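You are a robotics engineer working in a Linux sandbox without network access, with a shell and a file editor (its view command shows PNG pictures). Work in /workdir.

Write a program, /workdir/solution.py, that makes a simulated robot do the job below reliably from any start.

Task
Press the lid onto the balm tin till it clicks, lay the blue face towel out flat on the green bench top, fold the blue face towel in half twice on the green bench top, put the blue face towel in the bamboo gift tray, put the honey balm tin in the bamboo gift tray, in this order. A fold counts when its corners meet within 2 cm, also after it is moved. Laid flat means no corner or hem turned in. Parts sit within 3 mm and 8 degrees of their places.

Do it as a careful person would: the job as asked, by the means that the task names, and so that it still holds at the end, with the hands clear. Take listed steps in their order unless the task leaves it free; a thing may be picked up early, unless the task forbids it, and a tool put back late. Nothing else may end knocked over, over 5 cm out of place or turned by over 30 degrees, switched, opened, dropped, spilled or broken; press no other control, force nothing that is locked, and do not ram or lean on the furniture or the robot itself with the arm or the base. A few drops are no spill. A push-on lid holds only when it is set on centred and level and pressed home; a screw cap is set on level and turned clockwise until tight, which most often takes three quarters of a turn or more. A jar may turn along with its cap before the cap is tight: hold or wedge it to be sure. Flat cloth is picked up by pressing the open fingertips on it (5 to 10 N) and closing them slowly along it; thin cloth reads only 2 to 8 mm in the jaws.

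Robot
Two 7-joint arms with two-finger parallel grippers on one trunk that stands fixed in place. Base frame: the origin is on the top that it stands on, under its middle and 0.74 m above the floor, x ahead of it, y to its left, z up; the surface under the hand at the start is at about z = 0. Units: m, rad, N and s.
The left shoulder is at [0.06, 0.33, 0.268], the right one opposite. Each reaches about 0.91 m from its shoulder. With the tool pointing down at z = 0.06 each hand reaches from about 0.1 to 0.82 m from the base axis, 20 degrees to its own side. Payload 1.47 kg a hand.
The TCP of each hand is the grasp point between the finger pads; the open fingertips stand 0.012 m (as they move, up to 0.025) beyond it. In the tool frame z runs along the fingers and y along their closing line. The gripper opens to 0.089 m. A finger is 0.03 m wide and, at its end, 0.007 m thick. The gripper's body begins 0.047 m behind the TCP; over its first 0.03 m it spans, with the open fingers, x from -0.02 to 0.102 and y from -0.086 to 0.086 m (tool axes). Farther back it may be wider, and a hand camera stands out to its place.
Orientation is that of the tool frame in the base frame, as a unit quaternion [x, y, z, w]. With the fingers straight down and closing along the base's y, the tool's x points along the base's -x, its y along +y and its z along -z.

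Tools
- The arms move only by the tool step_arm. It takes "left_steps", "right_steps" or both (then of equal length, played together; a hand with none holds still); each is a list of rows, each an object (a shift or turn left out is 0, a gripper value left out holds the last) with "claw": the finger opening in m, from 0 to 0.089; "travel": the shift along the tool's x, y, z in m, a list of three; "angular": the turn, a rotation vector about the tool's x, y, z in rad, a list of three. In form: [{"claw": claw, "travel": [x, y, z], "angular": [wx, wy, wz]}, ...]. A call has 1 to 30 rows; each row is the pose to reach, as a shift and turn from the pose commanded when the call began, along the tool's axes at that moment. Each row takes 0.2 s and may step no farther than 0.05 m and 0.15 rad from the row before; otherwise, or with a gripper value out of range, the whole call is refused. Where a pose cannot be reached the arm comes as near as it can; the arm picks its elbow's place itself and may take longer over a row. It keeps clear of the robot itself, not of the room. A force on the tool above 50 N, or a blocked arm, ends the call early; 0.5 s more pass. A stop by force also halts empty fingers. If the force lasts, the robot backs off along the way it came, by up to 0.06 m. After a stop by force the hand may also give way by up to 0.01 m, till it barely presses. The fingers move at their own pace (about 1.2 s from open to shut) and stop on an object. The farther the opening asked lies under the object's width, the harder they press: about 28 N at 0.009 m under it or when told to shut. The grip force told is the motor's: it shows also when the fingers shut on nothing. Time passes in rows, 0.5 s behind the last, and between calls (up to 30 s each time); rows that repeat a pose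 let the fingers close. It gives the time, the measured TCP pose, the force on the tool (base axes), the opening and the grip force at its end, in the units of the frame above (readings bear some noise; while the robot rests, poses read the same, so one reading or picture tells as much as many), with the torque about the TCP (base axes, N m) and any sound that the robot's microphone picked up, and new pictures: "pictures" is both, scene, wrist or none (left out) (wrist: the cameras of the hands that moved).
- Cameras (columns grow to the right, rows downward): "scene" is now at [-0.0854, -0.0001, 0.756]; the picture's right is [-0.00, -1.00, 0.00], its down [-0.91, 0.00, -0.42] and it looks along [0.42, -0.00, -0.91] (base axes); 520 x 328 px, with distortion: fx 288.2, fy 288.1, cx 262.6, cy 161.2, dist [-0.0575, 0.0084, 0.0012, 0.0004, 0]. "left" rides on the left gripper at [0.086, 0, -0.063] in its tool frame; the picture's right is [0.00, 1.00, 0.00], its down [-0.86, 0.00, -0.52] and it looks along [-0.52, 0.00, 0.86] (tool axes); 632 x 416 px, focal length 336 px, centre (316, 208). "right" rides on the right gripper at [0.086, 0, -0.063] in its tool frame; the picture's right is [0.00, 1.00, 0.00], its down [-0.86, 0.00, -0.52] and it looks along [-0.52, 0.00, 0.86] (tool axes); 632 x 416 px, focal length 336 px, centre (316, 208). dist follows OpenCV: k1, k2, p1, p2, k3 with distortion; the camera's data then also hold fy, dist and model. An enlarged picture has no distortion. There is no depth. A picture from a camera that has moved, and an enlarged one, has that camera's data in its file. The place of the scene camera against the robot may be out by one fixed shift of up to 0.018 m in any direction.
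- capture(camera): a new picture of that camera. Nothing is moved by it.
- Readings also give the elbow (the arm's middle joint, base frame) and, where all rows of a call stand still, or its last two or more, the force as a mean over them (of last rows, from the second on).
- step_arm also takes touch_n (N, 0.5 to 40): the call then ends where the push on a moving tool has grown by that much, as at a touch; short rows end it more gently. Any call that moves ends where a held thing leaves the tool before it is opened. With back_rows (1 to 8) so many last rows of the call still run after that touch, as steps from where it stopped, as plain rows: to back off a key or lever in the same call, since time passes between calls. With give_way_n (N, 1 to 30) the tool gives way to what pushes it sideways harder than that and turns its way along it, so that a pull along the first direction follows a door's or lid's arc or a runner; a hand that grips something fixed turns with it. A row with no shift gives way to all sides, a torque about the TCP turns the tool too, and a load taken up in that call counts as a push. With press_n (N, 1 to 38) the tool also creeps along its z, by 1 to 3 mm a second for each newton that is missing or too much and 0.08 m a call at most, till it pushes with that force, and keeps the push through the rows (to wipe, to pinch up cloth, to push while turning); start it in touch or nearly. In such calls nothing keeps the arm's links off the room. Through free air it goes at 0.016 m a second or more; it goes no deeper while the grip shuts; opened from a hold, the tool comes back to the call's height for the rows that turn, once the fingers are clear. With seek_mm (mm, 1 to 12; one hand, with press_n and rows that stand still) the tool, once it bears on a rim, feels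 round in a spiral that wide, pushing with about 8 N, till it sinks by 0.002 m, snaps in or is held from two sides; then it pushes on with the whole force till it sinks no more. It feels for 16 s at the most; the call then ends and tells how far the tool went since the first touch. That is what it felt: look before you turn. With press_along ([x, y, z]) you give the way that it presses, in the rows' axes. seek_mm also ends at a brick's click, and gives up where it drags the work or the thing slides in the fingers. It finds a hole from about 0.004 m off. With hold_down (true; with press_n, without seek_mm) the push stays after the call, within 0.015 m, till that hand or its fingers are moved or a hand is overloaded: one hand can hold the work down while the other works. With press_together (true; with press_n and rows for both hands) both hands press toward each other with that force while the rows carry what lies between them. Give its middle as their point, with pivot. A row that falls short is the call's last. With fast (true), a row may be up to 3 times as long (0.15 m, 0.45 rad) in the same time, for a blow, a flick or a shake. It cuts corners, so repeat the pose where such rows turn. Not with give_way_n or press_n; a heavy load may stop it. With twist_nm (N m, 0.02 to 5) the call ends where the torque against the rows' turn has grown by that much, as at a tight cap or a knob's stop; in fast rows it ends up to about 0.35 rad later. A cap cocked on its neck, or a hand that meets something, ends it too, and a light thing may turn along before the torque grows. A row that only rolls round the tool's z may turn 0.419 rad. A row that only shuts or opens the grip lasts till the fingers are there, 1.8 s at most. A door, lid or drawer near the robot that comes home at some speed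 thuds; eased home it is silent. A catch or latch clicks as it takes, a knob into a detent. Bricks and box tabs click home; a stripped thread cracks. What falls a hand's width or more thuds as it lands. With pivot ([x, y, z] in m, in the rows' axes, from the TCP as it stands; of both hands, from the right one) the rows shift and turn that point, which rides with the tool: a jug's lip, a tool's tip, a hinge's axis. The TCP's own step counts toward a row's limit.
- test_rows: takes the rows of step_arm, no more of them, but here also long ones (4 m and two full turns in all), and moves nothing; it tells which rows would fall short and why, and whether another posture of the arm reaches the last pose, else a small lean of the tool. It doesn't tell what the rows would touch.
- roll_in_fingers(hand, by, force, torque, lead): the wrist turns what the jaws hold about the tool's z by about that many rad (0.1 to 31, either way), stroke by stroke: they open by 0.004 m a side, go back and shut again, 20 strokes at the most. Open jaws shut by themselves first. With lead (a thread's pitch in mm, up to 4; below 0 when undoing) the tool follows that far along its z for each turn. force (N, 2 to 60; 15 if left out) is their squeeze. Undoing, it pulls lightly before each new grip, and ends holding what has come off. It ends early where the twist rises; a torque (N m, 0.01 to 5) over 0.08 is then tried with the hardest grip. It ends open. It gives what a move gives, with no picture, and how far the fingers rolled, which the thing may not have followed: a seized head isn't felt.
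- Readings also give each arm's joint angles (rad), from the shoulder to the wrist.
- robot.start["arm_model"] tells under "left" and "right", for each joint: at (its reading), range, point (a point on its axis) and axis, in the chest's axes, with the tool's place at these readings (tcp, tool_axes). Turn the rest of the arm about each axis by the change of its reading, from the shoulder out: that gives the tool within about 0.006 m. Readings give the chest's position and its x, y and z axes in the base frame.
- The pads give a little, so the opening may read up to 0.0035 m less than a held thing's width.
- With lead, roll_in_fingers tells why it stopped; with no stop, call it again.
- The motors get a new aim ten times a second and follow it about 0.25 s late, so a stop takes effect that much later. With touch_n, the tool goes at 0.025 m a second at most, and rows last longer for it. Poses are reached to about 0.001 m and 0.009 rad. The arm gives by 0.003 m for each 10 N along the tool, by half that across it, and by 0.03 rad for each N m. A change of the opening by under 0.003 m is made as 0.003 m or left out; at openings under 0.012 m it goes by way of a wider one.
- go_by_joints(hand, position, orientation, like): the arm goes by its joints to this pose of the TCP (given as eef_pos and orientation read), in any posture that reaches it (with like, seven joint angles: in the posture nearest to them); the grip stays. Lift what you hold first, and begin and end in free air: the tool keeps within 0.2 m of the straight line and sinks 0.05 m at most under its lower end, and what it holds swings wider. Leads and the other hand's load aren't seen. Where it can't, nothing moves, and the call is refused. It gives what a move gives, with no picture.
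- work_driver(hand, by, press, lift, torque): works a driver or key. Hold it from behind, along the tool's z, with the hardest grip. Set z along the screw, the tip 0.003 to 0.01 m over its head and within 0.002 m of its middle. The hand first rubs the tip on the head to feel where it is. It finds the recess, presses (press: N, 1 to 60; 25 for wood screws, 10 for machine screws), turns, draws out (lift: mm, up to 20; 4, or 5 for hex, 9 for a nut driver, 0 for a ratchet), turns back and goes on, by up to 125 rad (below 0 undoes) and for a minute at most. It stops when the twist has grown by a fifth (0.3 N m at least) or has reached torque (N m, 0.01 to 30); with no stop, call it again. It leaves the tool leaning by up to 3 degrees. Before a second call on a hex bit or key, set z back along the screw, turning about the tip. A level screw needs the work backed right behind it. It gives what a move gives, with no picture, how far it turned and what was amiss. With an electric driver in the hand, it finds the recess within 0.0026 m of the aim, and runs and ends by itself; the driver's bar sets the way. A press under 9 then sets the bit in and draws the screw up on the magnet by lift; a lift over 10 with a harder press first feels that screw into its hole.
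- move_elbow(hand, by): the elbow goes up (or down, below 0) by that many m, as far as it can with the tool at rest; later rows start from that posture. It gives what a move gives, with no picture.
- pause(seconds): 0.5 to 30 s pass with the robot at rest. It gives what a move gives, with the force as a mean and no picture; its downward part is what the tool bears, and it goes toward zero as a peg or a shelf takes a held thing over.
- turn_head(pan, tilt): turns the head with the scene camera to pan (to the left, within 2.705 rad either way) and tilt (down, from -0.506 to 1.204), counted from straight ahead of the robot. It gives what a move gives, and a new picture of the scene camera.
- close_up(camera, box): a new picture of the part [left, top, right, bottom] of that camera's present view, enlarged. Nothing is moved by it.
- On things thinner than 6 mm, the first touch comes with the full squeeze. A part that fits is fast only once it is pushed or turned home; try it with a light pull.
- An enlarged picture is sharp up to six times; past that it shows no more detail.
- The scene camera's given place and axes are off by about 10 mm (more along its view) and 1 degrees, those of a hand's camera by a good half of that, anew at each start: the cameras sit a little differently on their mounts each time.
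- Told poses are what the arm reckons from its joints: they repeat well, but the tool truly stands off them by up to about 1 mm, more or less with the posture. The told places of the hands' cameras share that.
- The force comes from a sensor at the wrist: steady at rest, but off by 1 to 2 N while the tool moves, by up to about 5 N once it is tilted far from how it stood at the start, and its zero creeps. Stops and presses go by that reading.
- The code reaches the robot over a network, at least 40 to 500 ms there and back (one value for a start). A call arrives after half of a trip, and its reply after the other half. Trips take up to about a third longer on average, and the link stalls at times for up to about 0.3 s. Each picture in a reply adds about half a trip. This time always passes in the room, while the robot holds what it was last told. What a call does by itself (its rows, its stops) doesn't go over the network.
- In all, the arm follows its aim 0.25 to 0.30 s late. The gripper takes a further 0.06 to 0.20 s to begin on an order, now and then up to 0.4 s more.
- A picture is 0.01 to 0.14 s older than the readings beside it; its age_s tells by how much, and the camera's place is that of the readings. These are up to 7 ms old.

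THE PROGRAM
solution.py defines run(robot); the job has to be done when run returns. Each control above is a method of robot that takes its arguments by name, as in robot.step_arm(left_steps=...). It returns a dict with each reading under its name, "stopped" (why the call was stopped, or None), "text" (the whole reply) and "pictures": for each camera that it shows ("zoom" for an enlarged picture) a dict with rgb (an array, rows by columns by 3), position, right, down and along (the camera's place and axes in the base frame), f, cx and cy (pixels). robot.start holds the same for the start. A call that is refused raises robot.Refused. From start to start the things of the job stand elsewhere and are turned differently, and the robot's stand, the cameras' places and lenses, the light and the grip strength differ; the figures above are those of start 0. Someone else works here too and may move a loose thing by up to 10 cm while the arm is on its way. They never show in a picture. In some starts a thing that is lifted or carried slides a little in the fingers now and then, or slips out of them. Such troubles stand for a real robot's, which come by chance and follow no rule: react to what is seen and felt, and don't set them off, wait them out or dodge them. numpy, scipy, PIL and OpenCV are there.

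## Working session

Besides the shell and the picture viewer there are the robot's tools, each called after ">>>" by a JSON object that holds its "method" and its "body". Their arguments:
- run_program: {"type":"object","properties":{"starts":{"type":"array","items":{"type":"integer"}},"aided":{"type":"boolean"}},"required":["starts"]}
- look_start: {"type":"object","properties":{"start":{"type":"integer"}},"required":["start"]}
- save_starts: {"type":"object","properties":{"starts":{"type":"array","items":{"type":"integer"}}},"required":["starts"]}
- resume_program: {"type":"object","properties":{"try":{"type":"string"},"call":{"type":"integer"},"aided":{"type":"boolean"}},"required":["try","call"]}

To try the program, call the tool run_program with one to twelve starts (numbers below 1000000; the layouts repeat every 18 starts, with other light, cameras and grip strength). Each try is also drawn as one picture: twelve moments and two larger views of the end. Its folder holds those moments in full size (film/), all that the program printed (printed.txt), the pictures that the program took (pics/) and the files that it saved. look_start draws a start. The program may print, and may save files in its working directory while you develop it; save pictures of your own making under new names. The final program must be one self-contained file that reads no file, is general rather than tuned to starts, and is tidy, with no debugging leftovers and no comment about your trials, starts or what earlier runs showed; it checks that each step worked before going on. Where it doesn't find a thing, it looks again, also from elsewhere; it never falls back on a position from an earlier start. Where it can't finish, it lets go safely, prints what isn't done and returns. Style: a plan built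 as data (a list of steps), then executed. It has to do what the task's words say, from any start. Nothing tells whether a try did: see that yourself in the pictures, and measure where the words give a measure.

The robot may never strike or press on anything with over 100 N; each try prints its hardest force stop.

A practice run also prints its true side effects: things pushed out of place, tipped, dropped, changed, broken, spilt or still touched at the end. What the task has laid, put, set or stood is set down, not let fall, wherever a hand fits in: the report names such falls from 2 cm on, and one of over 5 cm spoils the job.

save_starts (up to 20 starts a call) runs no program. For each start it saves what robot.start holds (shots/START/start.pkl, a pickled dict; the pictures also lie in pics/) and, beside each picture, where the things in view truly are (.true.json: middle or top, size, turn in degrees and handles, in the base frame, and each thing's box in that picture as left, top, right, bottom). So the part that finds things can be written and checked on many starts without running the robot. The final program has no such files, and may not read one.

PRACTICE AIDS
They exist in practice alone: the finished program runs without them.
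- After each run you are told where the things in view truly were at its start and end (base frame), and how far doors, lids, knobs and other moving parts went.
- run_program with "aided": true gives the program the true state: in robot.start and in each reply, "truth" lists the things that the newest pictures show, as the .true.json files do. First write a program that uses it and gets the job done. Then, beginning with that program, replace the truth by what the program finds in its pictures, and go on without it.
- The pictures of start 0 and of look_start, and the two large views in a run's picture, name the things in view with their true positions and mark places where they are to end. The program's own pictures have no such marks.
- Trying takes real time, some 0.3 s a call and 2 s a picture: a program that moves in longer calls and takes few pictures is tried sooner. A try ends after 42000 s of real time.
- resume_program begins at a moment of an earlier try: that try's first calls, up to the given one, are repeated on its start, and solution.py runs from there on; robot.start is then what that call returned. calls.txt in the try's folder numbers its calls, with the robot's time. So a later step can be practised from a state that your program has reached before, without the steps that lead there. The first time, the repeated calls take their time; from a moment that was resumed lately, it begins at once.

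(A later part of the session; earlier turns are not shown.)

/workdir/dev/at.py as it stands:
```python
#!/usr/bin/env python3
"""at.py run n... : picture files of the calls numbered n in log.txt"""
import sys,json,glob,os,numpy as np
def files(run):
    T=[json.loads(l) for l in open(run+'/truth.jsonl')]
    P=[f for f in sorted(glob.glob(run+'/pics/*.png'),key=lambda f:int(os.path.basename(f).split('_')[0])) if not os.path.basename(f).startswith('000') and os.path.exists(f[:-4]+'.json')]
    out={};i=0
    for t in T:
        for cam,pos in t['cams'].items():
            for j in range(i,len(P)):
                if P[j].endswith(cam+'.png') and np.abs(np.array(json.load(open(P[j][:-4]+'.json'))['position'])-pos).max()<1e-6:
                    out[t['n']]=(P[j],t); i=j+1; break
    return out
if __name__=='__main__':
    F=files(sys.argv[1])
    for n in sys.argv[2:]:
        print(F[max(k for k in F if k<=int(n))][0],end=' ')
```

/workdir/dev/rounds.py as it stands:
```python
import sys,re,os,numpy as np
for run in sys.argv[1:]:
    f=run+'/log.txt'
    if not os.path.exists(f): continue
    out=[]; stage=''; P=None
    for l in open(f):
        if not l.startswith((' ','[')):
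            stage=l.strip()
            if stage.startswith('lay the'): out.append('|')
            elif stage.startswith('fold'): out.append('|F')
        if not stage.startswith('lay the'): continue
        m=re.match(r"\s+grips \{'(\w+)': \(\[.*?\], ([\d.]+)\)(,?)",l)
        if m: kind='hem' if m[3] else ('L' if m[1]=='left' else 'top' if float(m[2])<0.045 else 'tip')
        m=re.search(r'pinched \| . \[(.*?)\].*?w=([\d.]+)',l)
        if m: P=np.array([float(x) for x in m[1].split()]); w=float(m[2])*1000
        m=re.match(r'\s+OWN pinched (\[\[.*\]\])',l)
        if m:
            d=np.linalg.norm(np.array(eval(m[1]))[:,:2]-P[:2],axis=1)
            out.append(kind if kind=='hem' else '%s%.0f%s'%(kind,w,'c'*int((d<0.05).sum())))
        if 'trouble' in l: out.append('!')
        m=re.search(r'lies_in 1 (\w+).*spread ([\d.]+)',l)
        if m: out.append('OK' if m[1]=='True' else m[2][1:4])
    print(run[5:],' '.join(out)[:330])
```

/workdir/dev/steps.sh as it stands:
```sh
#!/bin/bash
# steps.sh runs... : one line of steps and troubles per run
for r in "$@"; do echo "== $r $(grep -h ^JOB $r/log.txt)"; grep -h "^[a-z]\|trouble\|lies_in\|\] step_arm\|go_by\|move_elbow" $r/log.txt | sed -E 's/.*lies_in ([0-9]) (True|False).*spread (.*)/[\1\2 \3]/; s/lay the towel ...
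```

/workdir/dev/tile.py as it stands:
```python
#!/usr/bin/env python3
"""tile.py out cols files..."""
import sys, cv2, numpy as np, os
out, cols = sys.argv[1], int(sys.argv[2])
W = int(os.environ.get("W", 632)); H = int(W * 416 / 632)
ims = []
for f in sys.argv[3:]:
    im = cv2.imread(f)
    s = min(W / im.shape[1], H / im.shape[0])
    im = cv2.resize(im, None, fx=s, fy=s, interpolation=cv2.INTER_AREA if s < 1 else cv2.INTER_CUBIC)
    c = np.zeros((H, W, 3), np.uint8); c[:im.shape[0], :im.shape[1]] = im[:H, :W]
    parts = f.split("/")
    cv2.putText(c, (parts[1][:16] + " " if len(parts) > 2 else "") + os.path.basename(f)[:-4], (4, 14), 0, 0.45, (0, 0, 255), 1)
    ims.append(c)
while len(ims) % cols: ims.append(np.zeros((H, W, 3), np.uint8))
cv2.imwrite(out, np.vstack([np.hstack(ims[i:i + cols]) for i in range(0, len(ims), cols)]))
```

>>> {"method": "run_program", "body": {"starts": [181,182,184,186,188,190,191,192,193,194,196,197], "aided": true}}

```text
start 181: the program ran to its end; ended at 629 s after 303 calls; force stops 0; side effects: none; picture: runs/066_start181/film.png
truly, at the start (base frame, m): balm tin lid middle [0.097, 0.176, 0.006], turned -11.0 degrees; blue face towel middle [0.435, -0.24, 0.02], its own corners [[0.42, -0.137, 0.019], [0.509, -0.172, 0.003], [0.487, -0.183, 0.029], [0.297, -0.32, 0.003]], 26% lying open; green bench top top [0.314, 0.005, 0.0], turned -90.0 degrees; bamboo gift tray inside top [0.475, 0.335, 0.005], turned -9.0 degrees; honey balm tin middle [0.286, 0.235, 0.022], turned 45.0 degrees; bamboo gift tray middle [0.475, 0.335, 0.014], turned -9.0 degrees; balm board middle [0.257, 0.3, 0.005], turned -90.0 degrees
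truly, at the end (base frame, m): balm tin lid middle [0.495, 0.455, 0.027], turned 173.0 degrees; blue face towel middle [0.474, 0.314, 0.018], its own corners [[0.531, 0.207, 0.015], [0.529, 0.209, 0.009], [0.528, 0.21, 0.03], [0.53, 0.207, 0.021]], 24% lying open; green bench top top [0.314, 0.005, 0.0], turned -90.0 degrees; bamboo gift tray inside top [0.475, 0.335, 0.005], turned -9.0 degrees; honey balm tin middle [0.495, 0.455, 0.018], turned -178.0 degrees; bamboo gift tray middle [0.475, 0.335, 0.014], turned -9.0 degrees; balm board middle [0.257, 0.3, 0.005], turned -90.0 degrees
undone 0 spread 4/21 alarms [] real 2208

start 182: the program ran to its end; ended at 489 s after 205 calls; force stops 0; side effects: none; picture: runs/066_start182/film.png
truly, at the start (base frame, m): balm tin lid middle [0.195, 0.453, 0.006], turned -119.0 degrees; blue face towel middle [0.338, -0.289, 0.02], its own corners [[0.335, -0.178, 0.015], [0.415, -0.23, 0.003], [0.403, -0.247, 0.022], [0.181, -0.332, 0.004]], 27% lying open; green bench top top [0.315, 0.005, 0.0], turned -90.0 degrees; bamboo gift tray inside top [0.459, 0.331, 0.005], turned -6.0 degrees; honey balm tin middle [0.235, 0.341, 0.022], turned -33.0 degrees
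truly, at the end (base frame, m): balm tin lid middle [0.477, 0.46, 0.027], turned -44.0 degrees; blue face towel middle [0.464, 0.322, 0.019], its own corners [[0.535, 0.23, 0.033], [0.536, 0.231, 0.021], [0.537, 0.221, 0.015], [0.539, 0.227, 0.008]], 25% lying open; green bench top top [0.315, 0.005, 0.0], turned -90.0 degrees; bamboo gift tray inside top [0.459, 0.331, 0.005], turned -6.0 degrees; honey balm tin middle [0.477, 0.46, 0.018], turned 123.0 degrees; bamboo gift tray middle [0.459, 0.331, 0.014], turned -6.0 degrees; balm board middle [0.257, 0.3, 0.005], turned -90.0 degrees
undone 0 spread 10/25 alarms [(150, 'stopped in row 9 (right hand): the held thing left the tool; the commanded pose is now the', [])] real 1412

start 184: the program ran to its end; ended at 436 s after 225 calls; force stops 0; side effects: none; picture: runs/066_start184/film.png
truly, at the start (base frame, m): balm tin lid middle [0.255, 0.294, 0.012], turned 72.0 degrees; blue face towel middle [0.386, -0.237, 0.02], its own corners [[0.382, -0.125, 0.013], [0.464, -0.176, 0.003], [0.451, -0.198, 0.027], [0.234, -0.271, 0.003]], 27% lying open; green bench top top [0.315, 0.105, 0.0], turned -90.0 degrees; bamboo gift tray inside top [0.474, 0.399, 0.005], turned -8.0 degrees; honey balm tin middle [0.19, 0.369, 0.021], turned 156.0 degrees
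truly, at the end (base frame, m): balm tin lid middle [0.489, 0.51, 0.027], turned -159.0 degrees; blue face towel middle [0.471, 0.365, 0.019], its own corners [[0.544, 0.27, 0.034], [0.541, 0.27, 0.021], [0.541, 0.265, 0.016], [0.542, 0.27, 0.009]], 25% lying open; green bench top top [0.315, 0.105, 0.0], turned -90.0 degrees; bamboo gift tray inside top [0.474, 0.399, 0.005], turned -8.0 degrees; honey balm tin middle [0.489, 0.51, 0.018], turned -142.0 degrees; bamboo gift tray middle [0.474, 0.399, 0.014], turned -8.0 degrees; balm board middle [0.241, 0.38, 0.005], turned -99.0 degrees
undone 0 spread 6/25 alarms [] real 1322

start 186: the program ran to its end; ended at 555 s after 276 calls; force stops 0; side effects: none; picture: runs/066_start186/film.png
truly, at the start (base frame, m): balm tin lid middle [0.065, 0.177, 0.006], turned -65.0 degrees; blue face towel middle [0.399, -0.428, 0.021], its own corners [[0.403, -0.318, 0.02], [0.484, -0.372, 0.003], [0.468, -0.394, 0.016], [0.244, -0.464, 0.003]], 27% lying open; green bench top top [0.315, -0.195, 0.0], turned -90.0 degrees; bamboo gift tray inside top [0.475, 0.096, 0.005], turned -4.0 degrees; honey balm tin middle [0.29, -0.011, 0.021], turned -138.0 degrees; bamboo gift tray middle [0.475, 0.096, 0.014], turned -4.0 degrees; balm board middle [0.241, 0.071, 0.005], turned -78.0 degrees
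truly, at the end (base frame, m): balm tin lid middle [0.48, 0.216, 0.027], turned -125.0 degrees; blue face towel middle [0.467, 0.07, 0.019], its own corners [[0.536, -0.029, 0.021], [0.531, -0.029, 0.029], [0.533, -0.027, 0.008], [0.533, -0.03, 0.015]], 24% lying open; green bench top top [0.315, -0.195, 0.0], turned -90.0 degrees; bamboo gift tray inside top [0.475, 0.096, 0.005], turned -4.0 degrees; honey balm tin middle [0.48, 0.216, 0.018], turned 168.0 degrees
undone 0 spread 5/21 alarms [(250, 'stopped in row 14 (left hand): the held thing left the tool; the commanded pose is now the', [])] real 1526

start 188: the program ran to its end; ended at 718 s after 371 calls; force stops 0; side effects: none; picture: runs/066_start188/film.png
truly, at the start (base frame, m): balm tin lid middle [-0.006, 0.209, 0.006], turned 130.0 degrees; blue face towel middle [0.296, -0.32, 0.021], its own corners [[0.267, -0.212, 0.003], [0.364, -0.243, 0.003], [0.333, -0.261, 0.011], [0.166, -0.358, 0.014]], 26% lying open; green bench top top [0.215, -0.095, 0.0], turned -90.0 degrees; bamboo gift tray inside top [0.373, 0.223, 0.005], turned -2.0 degrees; honey balm tin middle [0.194, 0.184, 0.022], turned -73.0 degrees; bamboo gift tray middle [0.373, 0.223, 0.014], turned -2.0 degrees; balm board middle [0.157, 0.2, 0.005], turned -90.0 degrees
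truly, at the end (base frame, m): balm tin lid middle [0.379, 0.333, 0.027], turned -36.0 degrees; blue face towel middle [0.378, 0.192, 0.02], its own corners [[0.456, 0.098, 0.018], [0.454, 0.101, 0.011], [0.45, 0.106, 0.032], [0.46, 0.109, 0.024]], 24% lying open; green bench top top [0.215, -0.095, 0.0], turned -90.0 degrees; bamboo gift tray inside top [0.373, 0.223, 0.005], turned -2.0 degrees; honey balm tin middle [0.379, 0.333, 0.018], turned 29.0 degrees; bamboo gift tray middle [0.373, 0.223, 0.014], turned -2.0 degrees; balm board middle [0.157, 0.2, 0.005], turned -90.0 degrees
undone 0 spread 12/22 alarms [] real 2446

start 190: the program ran to its end; ended at 507 s after 228 calls; force stops 0; side effects: none; picture: runs/066_start190/film.png
truly, at the start (base frame, m): balm tin lid middle [0.165, 0.496, 0.006], turned 64.0 degrees; blue face towel middle [0.418, -0.145, 0.021], its own corners [[0.37, -0.051, 0.015], [0.466, -0.057, 0.003], [0.456, -0.074, 0.013], [0.312, -0.262, 0.003]], 26% lying open; green bench top top [0.314, 0.105, 0.0], turned -90.0 degrees; bamboo gift tray inside top [0.457, 0.434, 0.005], turned -1.0 degrees; honey balm tin middle [0.298, 0.31, 0.021], turned 8.0 degrees; balm board middle [0.257, 0.4, 0.005], turned -90.0 degrees
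truly, at the end (base frame, m): balm tin lid middle [0.467, 0.552, 0.027], turned -164.0 degrees; blue face towel middle [0.462, 0.41, 0.018], its own corners [[0.538, 0.317, 0.031], [0.532, 0.316, 0.019], [0.549, 0.321, 0.018], [0.55, 0.33, 0.009]], 25% lying open; green bench top top [0.314, 0.105, 0.0], turned -90.0 degrees; bamboo gift tray inside top [0.457, 0.434, 0.005], turned -1.0 degrees; honey balm tin middle [0.467, 0.552, 0.018], turned -99.0 degrees; bamboo gift tray middle [0.457, 0.434, 0.014], turned -1.0 degrees; balm board middle [0.257, 0.4, 0.005], turned -90.0 degrees
undone 0 spread 23/28 alarms [] real 1479

start 191: the program ran to its end; ended at 756 s after 336 calls; force stops 0; side effects: none; picture: runs/066_start191/film.png
truly, at the start (base frame, m): balm tin lid middle [0.2, 0.346, 0.012], turned -168.0 degrees; blue face towel middle [0.423, -0.347, 0.021], its own corners [[0.429, -0.239, 0.017], [0.511, -0.291, 0.003], [0.494, -0.311, 0.015], [0.277, -0.379, 0.003]], 26% lying open; green bench top top [0.314, 0.005, 0.0], turned -90.0 degrees; bamboo gift tray inside top [0.476, 0.315, 0.005], turned -9.0 degrees; honey balm tin middle [0.252, 0.222, 0.022], turned -105.0 degrees; balm board middle [0.257, 0.3, 0.005], turned -90.0 degrees; bamboo gift tray middle [0.476, 0.315, 0.014], turned -9.0 degrees
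truly, at the end (base frame, m): balm tin lid middle [0.501, 0.441, 0.027], turned -80.0 degrees; blue face towel middle [0.478, 0.295, 0.019], its own corners [[0.541, 0.198, 0.034], [0.539, 0.194, 0.024], [0.55, 0.195, 0.018], [0.55, 0.201, 0.011]], 25% lying open; green bench top top [0.314, 0.005, 0.0], turned -90.0 degrees; bamboo gift tray inside top [0.476, 0.315, 0.005], turned -9.0 degrees; honey balm tin middle [0.501, 0.441, 0.018], turned 91.0 degrees; bamboo gift tray middle [0.476, 0.315, 0.014], turned -9.0 degrees; balm board middle [0.257, 0.3, 0.005], turned -90.0 degrees
undone 0 spread 13/25 alarms [(166, 'stopped in row 4 (left hand): the held thing left the tool; the commanded pose is now the ', []), (236, 'stopped in row 4 (right hand): the held thing left the tool; the commanded pose is now the', [])] real 2512

start 192: the program ran to its end; ended at 730 s after 394 calls; force stops 0; side effects: none; picture: runs/066_start192/film.png
truly, at the start (base frame, m): balm tin lid middle [0.12, 0.561, 0.006], turned 43.0 degrees; blue face towel middle [0.375, -0.255, 0.02], its own corners [[0.374, -0.146, 0.01], [0.455, -0.2, 0.003], [0.439, -0.216, 0.016], [0.223, -0.299, 0.004]], 27% lying open; green bench top top [0.264, 0.105, 0.0], turned -90.0 degrees; bamboo gift tray inside top [0.427, 0.402, 0.005], turned -7.0 degrees; honey balm tin middle [0.205, 0.326, 0.022], turned 46.0 degrees; balm board middle [0.207, 0.4, 0.005], turned -90.0 degrees
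truly, at the end (base frame, m): balm tin lid middle [0.445, 0.517, 0.027], turned 68.0 degrees; blue face towel middle [0.426, 0.373, 0.018], its own corners [[0.492, 0.272, 0.02], [0.483, 0.272, 0.033], [0.493, 0.277, 0.008], [0.487, 0.27, 0.016]], 25% lying open; green bench top top [0.264, 0.105, 0.0], turned -90.0 degrees; bamboo gift tray inside top [0.427, 0.402, 0.005], turned -8.0 degrees; honey balm tin middle [0.445, 0.517, 0.018], turned 124.0 degrees; bamboo gift tray middle [0.427, 0.402, 0.014], turned -8.0 degrees; balm board middle [0.207, 0.4, 0.005], turned -90.0 degrees
undone 0 spread 11/27 alarms [] real 2469

start 193: the program ran to its end; ended at 401 s after 184 calls; force stops 0; side effects: none; picture: runs/066_start193/film.png
truly, at the start (base frame, m): balm tin lid middle [0.139, 0.221, 0.006], turned -169.0 degrees; blue face towel middle [0.412, -0.351, 0.021], its own corners [[0.415, -0.245, 0.018], [0.496, -0.298, 0.003], [0.472, -0.309, 0.01], [0.261, -0.392, 0.003]], 26% lying open; green bench top top [0.315, -0.095, 0.0], turned -90.0 degrees; bamboo gift tray inside top [0.448, 0.195, 0.005], turned 0.0 degrees; honey balm tin middle [0.226, 0.119, 0.022], turned 172.0 degrees; bamboo gift tray middle [0.448, 0.195, 0.014], turned 0.0 degrees; balm board middle [0.257, 0.2, 0.005], turned -90.0 degrees
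truly, at the end (base frame, m): balm tin lid middle [0.45, 0.324, 0.027], turned 137.0 degrees; blue face towel middle [0.452, 0.179, 0.018], its own corners [[0.528, 0.094, 0.034], [0.533, 0.091, 0.024], [0.54, 0.092, 0.017], [0.539, 0.097, 0.008]], 25% lying open; green bench top top [0.315, -0.095, 0.0], turned -90.0 degrees; bamboo gift tray inside top [0.448, 0.195, 0.005], turned 0.0 degrees; honey balm tin middle [0.45, 0.324, 0.018], turned -177.0 degrees; bamboo gift tray middle [0.448, 0.195, 0.014], turned 0.0 degrees; balm board middle [0.257, 0.2, 0.005], turned -90.0 degrees
undone 0 spread 12/28 alarms [] real 1261

start 194: the program ran to its end; ended at 402 s after 188 calls; force stops 0; side effects: none; picture: runs/066_start194/film.png
truly, at the start (base frame, m): balm tin lid middle [0.228, 0.438, 0.013], turned 104.0 degrees; blue face towel middle [0.334, -0.19, 0.02], its own corners [[0.341, -0.083, 0.013], [0.421, -0.135, 0.003], [0.396, -0.147, 0.009], [0.185, -0.214, 0.004]], 26% lying open; green bench top top [0.265, 0.055, 0.0], turned -90.0 degrees; bamboo gift tray inside top [0.401, 0.386, 0.005], turned -2.0 degrees; honey balm tin middle [0.24, 0.268, 0.022], turned 95.0 degrees; bamboo gift tray middle [0.401, 0.386, 0.014], turned -2.0 degrees; balm board middle [0.207, 0.35, 0.005], turned -90.0 degrees
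truly, at the end (base frame, m): balm tin lid middle [0.404, 0.503, 0.027], turned 99.0 degrees; blue face towel middle [0.403, 0.359, 0.018], its own corners [[0.48, 0.266, 0.032], [0.478, 0.262, 0.02], [0.479, 0.266, 0.014], [0.479, 0.272, 0.009]], 25% lying open; green bench top top [0.265, 0.055, 0.0], turned -90.0 degrees; bamboo gift tray inside top [0.401, 0.386, 0.005], turned -2.0 degrees; honey balm tin middle [0.404, 0.503, 0.018], turned -154.0 degrees; bamboo gift tray middle [0.401, 0.386, 0.014], turned -2.0 degrees; balm board middle [0.207, 0.35, 0.005], turned -90.0 degrees
undone 0 spread 10/24 alarms [] real 1291

start 196: the program ran to its end; ended at 443 s after 223 calls; force stops 0; side effects: none; picture: runs/066_start196/film.png
truly, at the start (base frame, m): blue face towel middle [0.455, -0.187, 0.02], its own corners [[0.449, -0.077, 0.008], [0.534, -0.125, 0.003], [0.518, -0.144, 0.022], [0.303, -0.235, 0.004]], 26% lying open; green bench top top [0.314, 0.105, 0.0], turned -90.0 degrees; bamboo gift tray inside top [0.473, 0.421, 0.005], turned -9.0 degrees; honey balm tin middle [0.29, 0.346, 0.022], turned -84.0 degrees; balm board middle [0.257, 0.4, 0.005], turned -90.0 degrees; bamboo gift tray middle [0.473, 0.421, 0.014], turned -9.0 degrees
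truly, at the end (base frame, m): balm tin lid middle [0.493, 0.539, 0.027], turned 106.0 degrees; blue face towel middle [0.476, 0.397, 0.018], its own corners [[0.533, 0.297, 0.034], [0.54, 0.296, 0.024], [0.546, 0.296, 0.018], [0.546, 0.302, 0.008]], 25% lying open; green bench top top [0.314, 0.105, 0.0], turned -90.0 degrees; bamboo gift tray inside top [0.473, 0.421, 0.005], turned -9.0 degrees; honey balm tin middle [0.493, 0.539, 0.018], turned 28.0 degrees; bamboo gift tray middle [0.473, 0.421, 0.014], turned -9.0 degrees; balm board middle [0.257, 0.4, 0.005], turned -90.0 degrees
undone 0 spread 14/29 alarms [(123, 'stopped in row 4 (right hand): the held thing left the tool; the commanded pose is now the', [])] real 1381

start 197: the program ran to its end; ended at 406 s after 221 calls; force stops 0; side effects: none; picture: runs/066_start197/film.png
truly, at the start (base frame, m): balm tin lid middle [0.201, 0.381, 0.012], turned 117.0 degrees; blue face towel middle [0.366, -0.21, 0.021], its own corners [[0.373, -0.101, 0.01], [0.453, -0.156, 0.003], [0.432, -0.176, 0.01], [0.218, -0.235, 0.003]], 25% lying open; green bench top top [0.314, 0.105, 0.0], turned -90.0 degrees; bamboo gift tray inside top [0.465, 0.388, 0.005], turned 5.0 degrees; honey balm tin middle [0.292, 0.317, 0.022], turned 146.0 degrees; bamboo gift tray middle [0.465, 0.388, 0.014], turned 5.0 degrees; balm board middle [0.257, 0.4, 0.005], turned -90.0 degrees
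truly, at the end (base frame, m): balm tin lid middle [0.457, 0.511, 0.027], turned -143.0 degrees; blue face towel middle [0.473, 0.367, 0.018], its own corners [[0.565, 0.289, 0.033], [0.563, 0.288, 0.022], [0.566, 0.289, 0.016], [0.564, 0.293, 0.009]], 25% lying open; green bench top top [0.314, 0.105, 0.0], turned -90.0 degrees; bamboo gift tray inside top [0.465, 0.388, 0.005], turned 5.0 degrees; honey balm tin middle [0.457, 0.511, 0.018], turned -64.0 degrees; balm board middle [0.257, 0.4, 0.005], turned -90.0 degrees; bamboo gift tray middle [0.465, 0.388, 0.014], turned 5.0 degrees
undone 0 spread 5/24 alarms [] real 1280
```

```bash
cd /workdir && python3 dev/rounds.py runs/066_*; dev/steps.sh runs/066_* | sed -E 's/ +gbj//g'; python3 dev/folds.py runs/066_*
```

```text
066_start181 | tip7c L6c .42 | hem .90 | hem .89 | hem .87 | hem .85 | hem .90 | tip6c L8c .57 | hem OK |F |F
066_start182 | tip7c L5c .46 | hem OK |F |F |F
066_start184 | tip7c L6c .42 | hem OK |F |F
066_start186 | tip7c L6c .43 | hem .97 | hem OK |F |F
066_start188 | tip12 L6c .43 | hem .82 | hem .81 | hem .93 | hem .91 | hem .77 | tip9c L8c .56 | hem .01 | hem OK |F |F
066_start190 | tip8c L6c .46 | hem OK |F |F
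066_start191 | tip7c L6c .57 | hem .76 | hem .73 | tip5c L5c .56 | hem OK |F | top5 L6c .57 | hem .98 | hem OK |F |F
066_start192 | tip8c L6c .55 | hem .82 | hem .00 | hem OK |F |F | L5 .38 | tip6c L6c .56 | hem OK |F |F
066_start193 | tip7c L6c .46 | hem OK |F |F
066_start194 | tip7c L6c .45 | hem OK |F |F
066_start196 | tip7c L6c .46 | hem OK |F |F
066_start197 | tip7c L6c .45 | hem OK |F |F
== runs/066_start181 JOB dict()
 stand cover press    [61] step_arm  ['heard: snap'] aside L [1False 0.421] L [1False 0.900] L [1False 0.899] L [1False 0.879] L [1False 0.851] L [1False 0.907] L [1False 0.578] L [1True 0.989] F1 [2True 0.502] F2 [4True 0.254] P PT clear 
== runs/066_start182 JOB dict()
 stand cover !the left hand holds neither tin nor lid cover !nothing bore the thing that was set down press    [75] step_arm  ['heard: snap'] aside L [1False 0.463] L [1True 0.995] F1 [2True 0.507] F2    [150] step_arm stopped in row 9 (right hand): the held thing left the tool; the commanded pose is now the measured one [] !stopped in row 9 (right hand): the held thing left the tool; the commanded pose is now the measured one [4False 0.495] [2True 0.509] F2 [4True 0.256] P PT clear 
== runs/066_start184 JOB dict()
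 stand cover press    [65] step_arm  ['heard: snap'] aside L [1False 0.429] L [1True 1.009] F1 [2True 0.511] F2 [4True 0.253] P PT clear 
== runs/066_start186 JOB dict()
 stand cover press    [78] step_arm  ['heard: snap'] aside L [1False 0.431] L [1False 0.976] L [1True 1.012] F1 [2True 0.508] F2 [4True 0.248] P PT    [250] step_arm stopped in row 14 (left hand): the held thing left the tool; the commanded pose is now the measured one [] !stopped in row 14 (left hand): the held thing left the tool; the commanded pose is now the measured one PT clear 
== runs/066_start188 JOB dict()
 stand cover !the left hand holds neither tin nor lid cover press    [79] step_arm  ['heard: snap'] aside L [1False 0.434] L [1False 0.820] L [1False 0.818] L [1False 0.936] L [1False 0.914] L [1False 0.774] L [1False 0.560] L [1False 1.015] L [1True 1.014] F1 [2True 0.507] F2 [4True 0.250] P PT clear 
== runs/066_start190 JOB dict()
 stand cover !the left hand holds neither tin nor lid cover press    [70] step_arm  ['heard: snap'] aside L [1False 0.464] L [1True 1.004] F1 [2True 0.514] F2 [4True 0.264] P PT clear 
== runs/066_start191 JOB dict()
 stand cover press    [60] step_arm  ['heard: snap'] aside L [1False 0.570] L [1False 0.761] L [1False 0.739] L [1False 0.562] L    [166] step_arm stopped in row 4 (left hand): the held thing left the tool; the commanded pose is now the measured one [] [1True 0.986] F1 [2False 0.504] [1False 0.510] L [1False 0.571] L    [236] step_arm stopped in row 4 (right hand): the held thing left the tool; the commanded pose is now the measured one [] [1False 0.983] L [1True 1.014] F1 [2True 0.510] F2 [4True 0.257] P PT clear 
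== runs/066_start192 JOB dict()
 stand cover press    [58] step_arm  ['heard: snap'] aside L [1False 0.554] L [1False 0.829] L [1False 1.003] L [1True 1.014] F1 [2True 0.509] F2 [4True 0.258] P [4False 0.254] [2False 0.261] [1False 0.264] L [1False 0.387] L [1False 0.565] L [1True 1.011] F1 [2True 0.510] F2 [4True 0.254] P PT clear 
== runs/066_start193 JOB dict()
 stand cover press    [60] step_arm  ['heard: snap'] aside L [1False 0.464] L [1True 1.001] F1 [2True 0.507] F2 [4True 0.259] P PT clear 
== runs/066_start194 JOB dict()
 stand cover press    [58] step_arm  ['heard: snap'] aside L [1False 0.453] L [1True 1.000] F1 [2True 0.508] F2 [4True 0.259] P PT clear 
== runs/066_start196 JOB dict()
 stand cover press    [62] step_arm  ['heard: snap'] aside L [1False 0.468] L    [123] step_arm stopped in row 4 (right hand): the held thing left the tool; the commanded pose is now the measured one [] [1True 0.995] F1 [2True 0.507] F2 [4True 0.256] P PT clear 
== runs/066_start197 JOB dict()
 stand cover press    [60] step_arm  ['heard: snap'] aside L [1False 0.454] L [1True 0.997] F1 [2True 0.512] F2 [4True 0.255] P PT clear 
== runs/066_start181
  fold1 True [('0.0048', '18.6'), ('0.0043', '17.9')] A-B (  3 -16 z17) D-C ( -2  -9 z15) B [615.  77.] C [ 573. -338.] [('0.144 0.424 0.144 0.415', '0.0050')]
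  lies4  True [('0.0076', '23.8')] A (  5  -3 z15) D (  6  -2 z 9) C (  8   7 z 3) Bz 26 max 11 [('0.15  0.207 0.146 0.208', '0.0044')]
  packed True [('0.0196', '23.9')] A (  2  -3 z21) D (  3  -3 z15) C (  1  -1 z 9) Bz 30 max 4 
  end    True [('0.0196', '23.9')] A (  2  -3 z21) D (  3  -3 z15) C (  1  -1 z 9) Bz 30 max 4 
== runs/066_start182
  fold1 True [('0.0057', '14.8'), ('0.0051', '15.1')] A-B (  3 -12 z14) D-C ( -6  -6 z18) B [583.  80.] C [ 604. -336.] [('0.146 0.423 0.146 0.418', '0.0068')]
  lies4  False [('0.0057', '14.8'), ('0.0051', '15.1')] A (  1 -12 z13) D ( 13 -423 z18) C ( 19 -416 z 5) Bz 5 max 423 [('0.145 0.416 0.144 0.412', '0.0063')]
  lies4  True [('0.0087', '23.6')] A (  0  -3 z17) D ( -1 -14 z11) C (  4  -7 z 3) Bz 28 max 14 [('0.153 0.211 0.146 0.205', '0.0046')]
  packed True [('0.0201', '22.0')] A (  1   1 z21) D (  2  -9 z15) C (  4  -3 z 8) Bz 33 max 10 
  end    True [('0.0201', '22.0')] A (  1   1 z21) D (  2  -9 z15) C (  4  -3 z 8) Bz 33 max 10 
== runs/066_start184
  fold1 True [('0.0046', '24.6'), ('0.0046', '25.0')] A-B (  0 -13 z13) D-C ( -5  -5 z19) B [578. 105.] C [ 601. -312.] [('0.148 0.422 0.147 0.418', '0.0079')]
  lies4  True [('0.0091', '24.3')] A ( -3  -3 z16) D ( -2  -5 z10) C (  0   1 z 4) Bz 27 max 6 [('0.152 0.204 0.148 0.205', '0.0042')]
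  packed True [('0.0198', '24.0')] A ( -3   0 z21) D ( -3  -5 z16) C ( -2   0 z 9) Bz 34 max 6 
  end    True [('0.0198', '24.0')] A ( -3   0 z21) D ( -3  -5 z16) C ( -2   0 z 9) Bz 34 max 6 
== runs/066_start186
  fold1 True [('0.0043', '25.8'), ('0.0048', '17.2')] A-B (  4 -10 z19) D-C (  0  -6 z16) B [ 572. -149.] C [ 582. -567.] [('0.147 0.424 0.144 0.418', '0.0043')]
  lies4  True [('0.0084', '25.7')] A (  5  -2 z16) D (  3  -2 z11) C (  3   5 z 3) Bz 22 max 7 [('0.148 0.208 0.143 0.205', '0.0047')]
  packed True [('0.0185', '26.1')] A (  5   0 z21) D (  2  -1 z15) C (  2   2 z 8) Bz 29 max 5 
  packed True [('0.0185', '26.1')] A (  5   0 z21) D (  2  -1 z15) C (  2   2 z 8) Bz 29 max 5 
  end    True [('0.0185', '26.1')] A (  5   0 z21) D (  2  -1 z15) C (  2   2 z 8) Bz 29 max 5 
== runs/066_start188
  fold1 True [('0.0049', '18.7'), ('0.0043', '27.7')] A-B (  7 -13 z15) D-C ( -2  -8 z19) B [ 504. -107.] C [ 504. -524.] [('0.147 0.423 0.145 0.419', '0.0061')]
  lies4  True [('0.0075', '24.1')] A ( 11  -4 z20) D (  7 -10 z14) C ( 10  -2 z 6) Bz 27 max 12 [('0.149 0.206 0.147 0.203', '0.0061')]
  packed True [('0.0188', '25.9')] A ( 10   3 z24) D (  6  -8 z18) C (  4  -5 z11) Bz 32 max 12 
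  end    True [('0.0188', '25.9')] A ( 10   3 z24) D (  6  -8 z18) C (  4  -5 z11) Bz 32 max 12 
== runs/066_start190
  fold1 True [('0.0068', '13.4'), ('0.0047', '18.6')] A-B ( -2 -13 z14) D-C ( -6  -9 z18) B [582. 110.] C [ 608. -305.] [('0.149 0.424 0.146 0.419', '0.0048')]
  lies4  True [('0.0083', '28.2')] A ( -6  -3 z15) D ( 10   0 z15) C ( 14  10 z 4) Bz 26 max 24 [('0.151 0.209 0.159 0.204', '0.0056')]
  packed True [('0.0185', '25.2')] A ( -6  -1 z19) D ( 11   4 z18) C ( 12  13 z 9) Bz 31 max 23 
  end    True [('0.0185', '25.2')] A ( -6  -1 z19) D ( 11   4 z18) C ( 12  13 z 9) Bz 31 max 23 
== runs/066_start191
  fold1 False [('0.0067', '15.6'), ('0.0045', '27.4')] A-B ( -3 -13 z10) D-C (-10  -9 z23) B [622.  63.] C [ 572. -348.] [('0.145 0.423 0.145 0.416', '0.0038')]
  fold1 True [('0.004', '28.2'), ('0.0045', '27.5')] A-B (  0 -14 z14) D-C ( -5  -9 z18) B [586.  65.] C [ 579. -352.] [('0.149 0.425 0.144 0.418', '0.0047')]
  lies4  True [('0.0083', '21.8')] A ( -1  -2 z19) D ( 10  -2 z13) C ( 13   7 z 6) Bz 29 max 17 [('0.148 0.207 0.156 0.203', '0.0055')]
  packed True [('0.0211', '27.7')] A ( -2  -4 z24) D (  9  -3 z18) C (  9   3 z11) Bz 34 max 13 
  end    True [('0.0211', '27.7')] A ( -2  -4 z24) D (  9  -3 z18) C (  9   3 z11) Bz 34 max 13 
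== runs/066_start192
  fold1 True [('0.0049', '22.4'), ('0.0053', '13.3')] A-B (  0  -7 z25) D-C (  1  -4 z16) B [533. 152.] C [ 529. -265.] [('0.147 0.421 0.145 0.42 ', '0.0027')]
  lies4  True [('0.008', '20.9')] A (  2  -5 z15) D (  2   1 z 9) C (  0   4 z 3) Bz 26 max 9 [('0.151 0.213 0.145 0.21 ', '0.0048')]
  packed False [('0.0189', '19.3')] A (  2 -10 z20) D (  0  -5 z14) C (-15 -45 z 9) Bz 31 max 47 
  fold1 True [('0.0063', '4.9'), ('0.0053', '21.7')] A-B (  6 -16 z16) D-C ( -6  -8 z14) B [557. 144.] C [ 541. -274.] [('0.147 0.424 0.145 0.419', '0.0043')]
  lies4  True [('0.008', '21.3')] A ( 10   0 z15) D (  3  -3 z11) C (  9   6 z 3) Bz 29 max 11 [('0.151 0.207 0.145 0.21 ', '0.0056')]
  packed True [('0.0224', '21.6')] A (  9   0 z20) D (  4  -2 z16) C ( 10   5 z 8) Bz 33 max 11 
  end    True [('0.0224', '21.6')] A (  9   0 z20) D (  4  -2 z16) C ( 10   5 z 8) Bz 33 max 11 
== runs/066_start193
  fold1 True [('0.0058', '2.9'), ('0.0045', '27.5')] A-B (  7 -10 z11) D-C ( -4  -7 z17) B [579. -35.] C [ 592. -452.] [('0.147 0.422 0.144 0.421', '0.0053')]
  lies4  True [('0.008', '21.7')] A (  7  -5 z19) D ( 13  -4 z12) C ( 15   3 z 3) Bz 29 max 15 [('0.15  0.211 0.151 0.206', '0.0047')]
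  packed True [('0.0182', '27.4')] A (  5  -3 z24) D ( 12  -2 z17) C ( 11   3 z 8) Bz 34 max 12 
  end    True [('0.0182', '27.4')] A (  5  -3 z24) D ( 12  -2 z17) C ( 11   3 z 8) Bz 34 max 12 
== runs/066_start194
  fold1 True [('0.0046', '27.9'), ('0.0046', '27.8')] A-B (  1 -11 z14) D-C ( -2  -5 z15) B [549. 137.] C [ 572. -280.] [('0.148 0.421 0.145 0.419', '0.0048')]
  lies4  True [('0.008', '21.9')] A ( -2  -7 z15) D ( -1  -4 z10) C ( -1   2 z 4) Bz 26 max 9 [('0.152 0.21  0.148 0.208', '0.0049')]
  packed True [('0.0182', '24.9')] A ( -2  -4 z20) D ( -1   0 z14) C ( -1   6 z 9) Bz 32 max 10 
  end    True [('0.0182', '24.9')] A ( -2  -4 z20) D ( -1   0 z14) C ( -1   6 z 9) Bz 32 max 10 
== runs/066_start196
  fold1 True [('0.0043', '9.5'), ('0.0043', '28.0')] A-B (  8 -10 z11) D-C ( -4  -8 z17) B [579. 107.] C [ 591. -309.] [('0.148 0.423 0.143 0.42 ', '0.0054')]
  lies4  True [('0.0081', '22.3')] A (  7  -4 z19) D ( 13  -4 z12) C ( 16   5 z 4) Bz 28 max 17 [('0.146 0.21  0.152 0.205', '0.0050')]
  packed True [('0.0183', '28.2')] A (  7  -1 z24) D ( 13  -1 z18) C ( 13   5 z 8) Bz 34 max 14 
  end    True [('0.0183', '28.2')] A (  7  -1 z24) D ( 13  -1 z18) C ( 13   5 z 8) Bz 34 max 14 
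== runs/066_start197
  fold1 True [('0.0053', '17.2'), ('0.0044', '23.2')] A-B (  1 -11 z14) D-C ( -5  -6 z19) B [581. 104.] C [ 601. -312.] [('0.149 0.421 0.146 0.419', '0.0051')]
  lies4  True [('0.0076', '22.3')] A ( -3  -4 z17) D (  0  -5 z12) C (  1   0 z 4) Bz 28 max 6 [('0.153 0.206 0.147 0.206', '0.0045')]
  packed True [('0.0205', '22.0')] A ( -2  -1 z22) D (  1   0 z16) C ( -1   4 z 9) Bz 33 max 5 
  end    True [('0.0205', '22.0')] A ( -2  -1 z22) D (  1   0 z16) C ( -1   4 z 9) Bz 33 max 5 
```

```bash
cd /workdir && python3 dev/folds2.py runs/066_*
```

```text
066_start181 f1 (  3 -16  14) pin[262] A-H( 41  -4  29) B-H( 36  11  -2) rel[266] A-H( 41 -24  14) B-H( 40   8   2) H-C(-45  27  23) end A-C( -3 -10  12) B-C( -8  -7  23) pin  -8/ -5 arr  -3/ -1 pac  -2/  1
066_start182 f1 (  3 -12   7) end A-C(-18 404   8) B-C(-19 416   0) pin[163] A-H( 37   3  27) B-H( 36  16   0) rel[167] A-H( 39 -13  18) B-H( 38  12   6) H-C(-46  33  27) end A-C( -4   4  14) B-C( -4   7  25) pin   5/  9 arr   4/  2 pac   4/  3
066_start184 f1 (  0 -13   6) pin[174] A-H( 35   6  26) B-H( 36  19   0) rel[178] A-H( 38 -10  17) B-H( 37  15   3) H-C(-44  24  27) end A-C( -3  -4  12) B-C(  0  -1  23) pin  -4/  1 arr   0/ -1 pac   0/  0
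066_start186 f1 (  4 -10  15) pin[208] A-H( 44   9  28) B-H( 37  15  -1) rel[217] A-H( 46 -19  16) B-H( 38  12   6) H-C(-46  24  24) end A-C(  2  -7  13) B-C( -3  -5  19) pin  -6/ -3 arr  -2/ -2 pac  -2/ -2
066_start188 f1 (  7 -13  12) pin[323] A-H( 37   8  22) B-H( 35   2  -2) rel[327] A-H( 22 -11  40) B-H( 16  10  24) H-C(-47  29  21) end A-C(  1  -2  14) B-C(-10   2  21) pin  -1/  3 arr   8/  4 pac   8/  5
066_start190 f1 ( -2 -13   6) pin[172] A-H( 29   3  27) B-H( 39  13   1) rel[176] A-H( 33 -13  14) B-H( 39  12   3) H-C(-54  20  28) end A-C(-20 -13  11) B-C(-14 -10  22) pin -11/ -8 arr -15/-15 pac -14/-13
066_start191 f1 (  0 -14   7) pin[293] A-H( 38   6  24) B-H( 37  15  -1) rel[297] A-H( 38  -9  22) B-H( 38  12   6) H-C(-53  26  26) end A-C(-14  -9  13) B-C(-13  -7  23) pin  -7/ -3 arr  -8/ -6 pac  -7/ -3
066_start192 f1 (  0  -7  22) pin[191] A-H( 39  12  32) B-H( 36  11  -2) rel[195] A-H( 44 -23  18) B-H( 39   8   5) H-C(-44  27  29) end A-C(  2  -9  12) B-C(  0  -4  23) pin  -8/  2 arr  35/ 45 pac  35/ 45
066_start192 f1 (  6 -16  13) pin[346] A-H( 44  11  17) B-H( 32   6   3) rel[350] A-H( 46 -16  14) B-H(  6  35  -6) H-C(-45  25  26) end A-C(  1  -6  12) B-C( -9  -6  26) pin  -5/ -5 arr  -5/ -6 pac  -5/ -5
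066_start193 f1 (  7 -10   5) pin[141] A-H( 39   9  25) B-H( 32  15  -1) rel[145] A-H( 40 -11  22) B-H( 34  10   7) H-C(-52  26  29) end A-C( -8  -8  16) B-C(-15  -3  26) pin  -7/ -1 arr  -5/ -3 pac  -6/ -3
066_start194 f1 (  1 -11   6) pin[144] A-H( 39   5  28) B-H( 35  19   1) rel[148] A-H( 39 -12  24) B-H( 38  14   9) H-C(-45  25  28) end A-C( -1  -9  11) B-C(  1  -2  22) pin  -9/  0 arr -10/ -7 pac -10/ -6
066_start196 f1 (  8 -10   5) pin[179] A-H( 38   9  25) B-H( 30  15   0) rel[183] A-H( 41 -11  20) B-H( 34   9   7) H-C(-53  24  28) end A-C( -9  -9  15) B-C(-16  -5  24) pin  -7/ -2 arr  -6/ -5 pac  -6/ -5
066_start197 f1 (  1 -11   5) pin[175] A-H( 38   7  27) B-H( 35  19   2) rel[179] A-H( 42  -9  19) B-H( 40  14   4) H-C(-46  26  28) end A-C( -4  -4  13) B-C( -1   0  24) pin  -3/  2 arr  -5/ -5 pac  -5/ -4
```

```bash
cd /workdir && for r in 190 191 193 196 184 197; do echo == $r; awk '/^fold the towel in half again/{f=1} /^put the towel/{f=0} f' runs/066_start$r/log.txt | grep -A2 "sight right" | cut -c1-200 | tail -3; done; W=632 python3 dev/tile.py v/a.png 3 $(python3 dev/at.py runs/066_start190 174) $(python3 dev/at.py runs/066_start191 295) $(python3 dev/at.py runs/066_start193 143) $(python3 dev/at.py runs/066_start196 181) $(python3 dev/at.py runs/066_start184 176) $(python3 dev/at.py runs/066_start197 177)
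```

```text
== 190
   sight right [ 0.613 -0.317] -> [ 0.603 -0.311] [  92. -179.]
[174] t=395.4 real=1155  | r [ 0.561 -0.268  0.039  0.072 -0.026  0.447] F[0.7, 0.2, -0.6] w=0.0068 g=24.3
   OWN sight [[0.6, -0.256, 0.046], [0.593, -0.28, 0.058], [0.603, -0.311, 0.018], [0.609, -0.301, 0.004]] open 0.26 top 0.064 max h 55 3d 62
== 191
   sight right [ 0.58  -0.361] -> [ 0.574 -0.356] [ 89. 177.]
[295] t=670.6 real=2244  | r [ 0.534 -0.308  0.039  0.     0.012  0.448] F[0.2, 0.5, 0.3] w=0.0067 g=17.9
   OWN sight [[0.572, -0.295, 0.045], [0.573, -0.316, 0.06], [0.575, -0.357, 0.018], [0.58, -0.348, 0.006]] open 0.26 top 0.067 max h 62 3d 68
== 193
   sight right [ 0.589 -0.46 ] -> [ 0.588 -0.455] [ 93. 179.]
[143] t=313.2 real=969  | r [ 0.541 -0.409  0.04  -0.01  -0.012  0.454] F[0.0, 0.3, -0.8] w=0.007 g=19.8
   OWN sight [[0.575, -0.398, 0.046], [0.582, -0.419, 0.061], [0.589, -0.455, 0.016], [0.593, -0.448, 0.003]] open 0.26 top 0.068 max h 59 3d 68
== 196
   sight right [ 0.588 -0.316] -> [ 0.587 -0.315] [ 92. 177.]
[181] t=362.1 real=1097  | r [ 0.541 -0.264  0.041 -0.023 -0.009  0.45 ] F[0.0, 0.2, -0.1] w=0.0067 g=19.8
   OWN sight [[0.575, -0.254, 0.048], [0.583, -0.274, 0.061], [0.588, -0.314, 0.016], [0.592, -0.305, 0.004]] open 0.26 top 0.068 max h 61 3d 69
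== 184
   sight right [ 0.607 -0.317] -> [ 0.607 -0.313] [  91. -178.]
[176] t=347.8 real=1033  | r [ 0.556 -0.267  0.039  0.047 -0.033  0.451] F[-0.6, -0.1, -0.1] w=0.0068 g=19.4
   OWN sight [[0.593, -0.252, 0.045], [0.594, -0.277, 0.058], [0.597, -0.313, 0.018], [0.602, -0.307, 0.005]] open 0.26 top 0.066 max h 61 3d 69
== 197
   sight right [ 0.603 -0.318] -> [ 0.604 -0.313] [  91. -178.]
[177] t=329.3 real=1018  | r [ 0.554 -0.269  0.039  0.037 -0.021  0.456] F[0.4, 0.0, 0.2] w=0.0069 g=20.3
   OWN sight [[0.592, -0.254, 0.046], [0.594, -0.278, 0.06], [0.597, -0.313, 0.019], [0.601, -0.308, 0.004]] open 0.26 top 0.069 max h 59 3d 69
```

View /workdir/v/a.png

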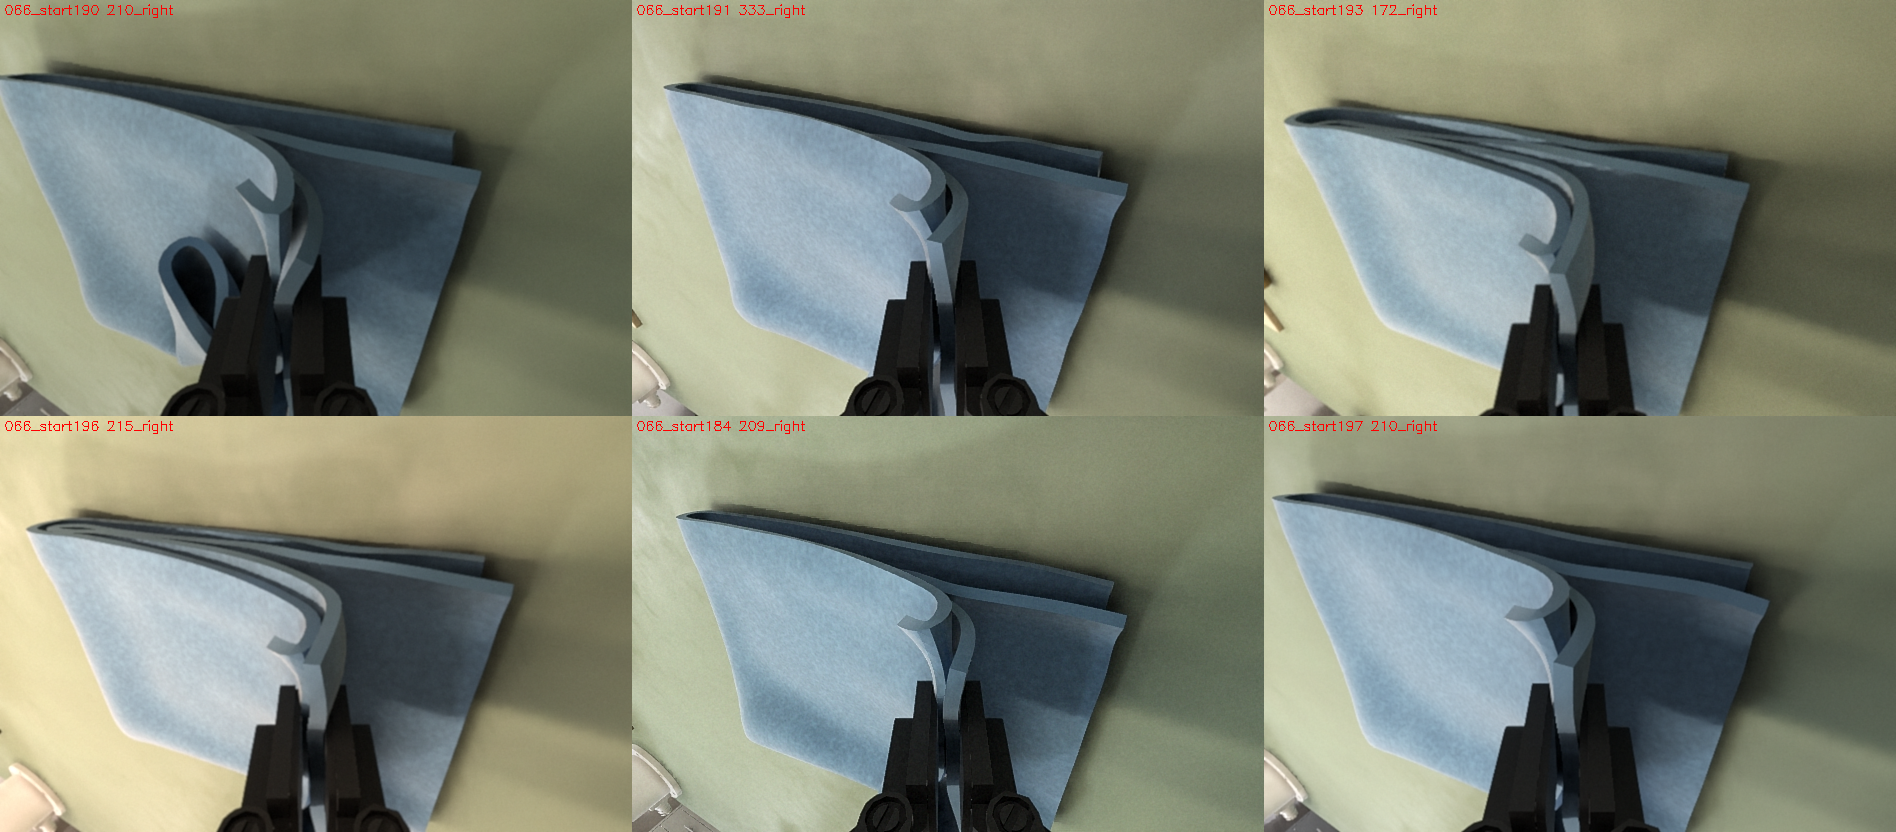

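```bash
cd /workdir && awk '/^put the towel/{f=1} /^lay the towel/{f=0} f' runs/066_start192/log.txt | cut -c1-230 | head -24; grep -n "walls" runs/066_start192/log.txt
```

```text
put the towel in the tray
   [201] go_by_joints  []
   [202] go_by_joints  []
   sight left [ 0.539 -0.056] -> [ 0.539 -0.057] [179. -91.]
[207] t=392.8 real=1211  | l [ 0.479 -0.081  0.084 -0.004 -0.006 -0.134] F[0.2, -0.5, -0.4] w=0.0889 g=0.1
   OWN sight [[0.533, -0.269, 0.015], [0.531, -0.264, 0.026], [0.531, -0.26, 0.003], [0.533, -0.263, 0.009]] open 0.26 top 0.033 max h 9 3d 23
   grips {'left': ([0.478, -0.092, 0.0, -0.008, -0.002, -0.13], 0.088)}
[212] t=403.0 real=1277 pinched | l [ 0.479 -0.125  0.008 -0.014  0.004 -0.332] F[-0.8, -1.0, 11.4] w=0.0189 g=19.3
   OWN pinched [[0.533, -0.271, 0.015], [0.532, -0.261, 0.027], [0.531, -0.263, 0.003], [0.533, -0.267, 0.009]] open 0.21 top 0.048 max h 10 3d 24
[214] t=409.5 real=1332 arrived | l [ 0.441  0.424  0.023 -0.132 -0.039 -0.321] F[0.2, -1.0, -0.1] w=0.0168 g=15.1
   OWN arrived [[0.499, 0.278, 0.02], [0.497, 0.288, 0.032], [0.482, 0.243, 0.009], [0.497, 0.283, 0.014]] open 0.24 top 0.064 max h 47 3d 53
[220] t=419.3 real=1387 packed False
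   OWN packed [[0.499, 0.277, 0.02], [0.497, 0.287, 0.031], [0.482, 0.242, 0.009], [0.497, 0.282, 0.014]] open 0.25 top 0.047 max h 47 3d 52
[223] t=425.3 real=1392 lies_in 4 False quad [0.354 0.468 0.499 0.466 0.502 0.24  0.354 0.266] sides [0.146 0.226 0.15  0.202] stray 0.0198 spread 0.254
   OWN lies4 [[0.499, 0.277, 0.02], [0.497, 0.287, 0.031], [0.482, 0.242, 0.009], [0.497, 0.282, 0.014]] open 0.25 top 0.047 max h 47 3d 52
[225] t=427.9 real=1394 lies_in 2 False quad [0.353 0.472 0.501 0.47  0.501 0.24  0.353 0.268] sides [0.148 0.23  0.151 0.204] stray 0.0190 spread 0.261
   OWN lies2 [[0.499, 0.277, 0.02], [0.497, 0.287, 0.031], [0.482, 0.242, 0.009], [0.497, 0.282, 0.014]] open 0.25 top 0.047 max h 47 3d 52
[227] t=430.5 real=1397 lies_in 1 False quad [0.353 0.473 0.501 0.471 0.502 0.241 0.351 0.268] sides [0.148 0.231 0.153 0.205] stray 0.0187 spread 0.264
   OWN lies1 [[0.499, 0.277, 0.02], [0.497, 0.287, 0.031], [0.482, 0.242, 0.009], [0.497, 0.282, 0.014]] open 0.25 top 0.047 max h 47 3d 52
put the towel in the tray
   sight left [ 0.553 -0.072] -> [ 0.554 -0.073] [175. -92.]
[364] t=677.9 real=2260  | l [ 0.494 -0.092  0.084 -0.07  -0.006 -0.128] F[0.4, -0.8, -0.5] w=0.0886 g=0.1
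   OWN sight [[0.543, -0.276, 0.015], [0.533, -0.276, 0.029], [0.542, -0.27, 0.003], [0.536, -0.279, 0.011]] open 0.26 top 0.038 max h 11 3d 28
   grips {'left': ([0.491, -0.104, 0.0, -0.075, -0.01, -0.13], 0.088)}
6:   walls [ 0.639 -0.493] tray [0.428 0.401] [0.216 0.34 ] -7.745140075683594 zone [0.539 0.146]
```

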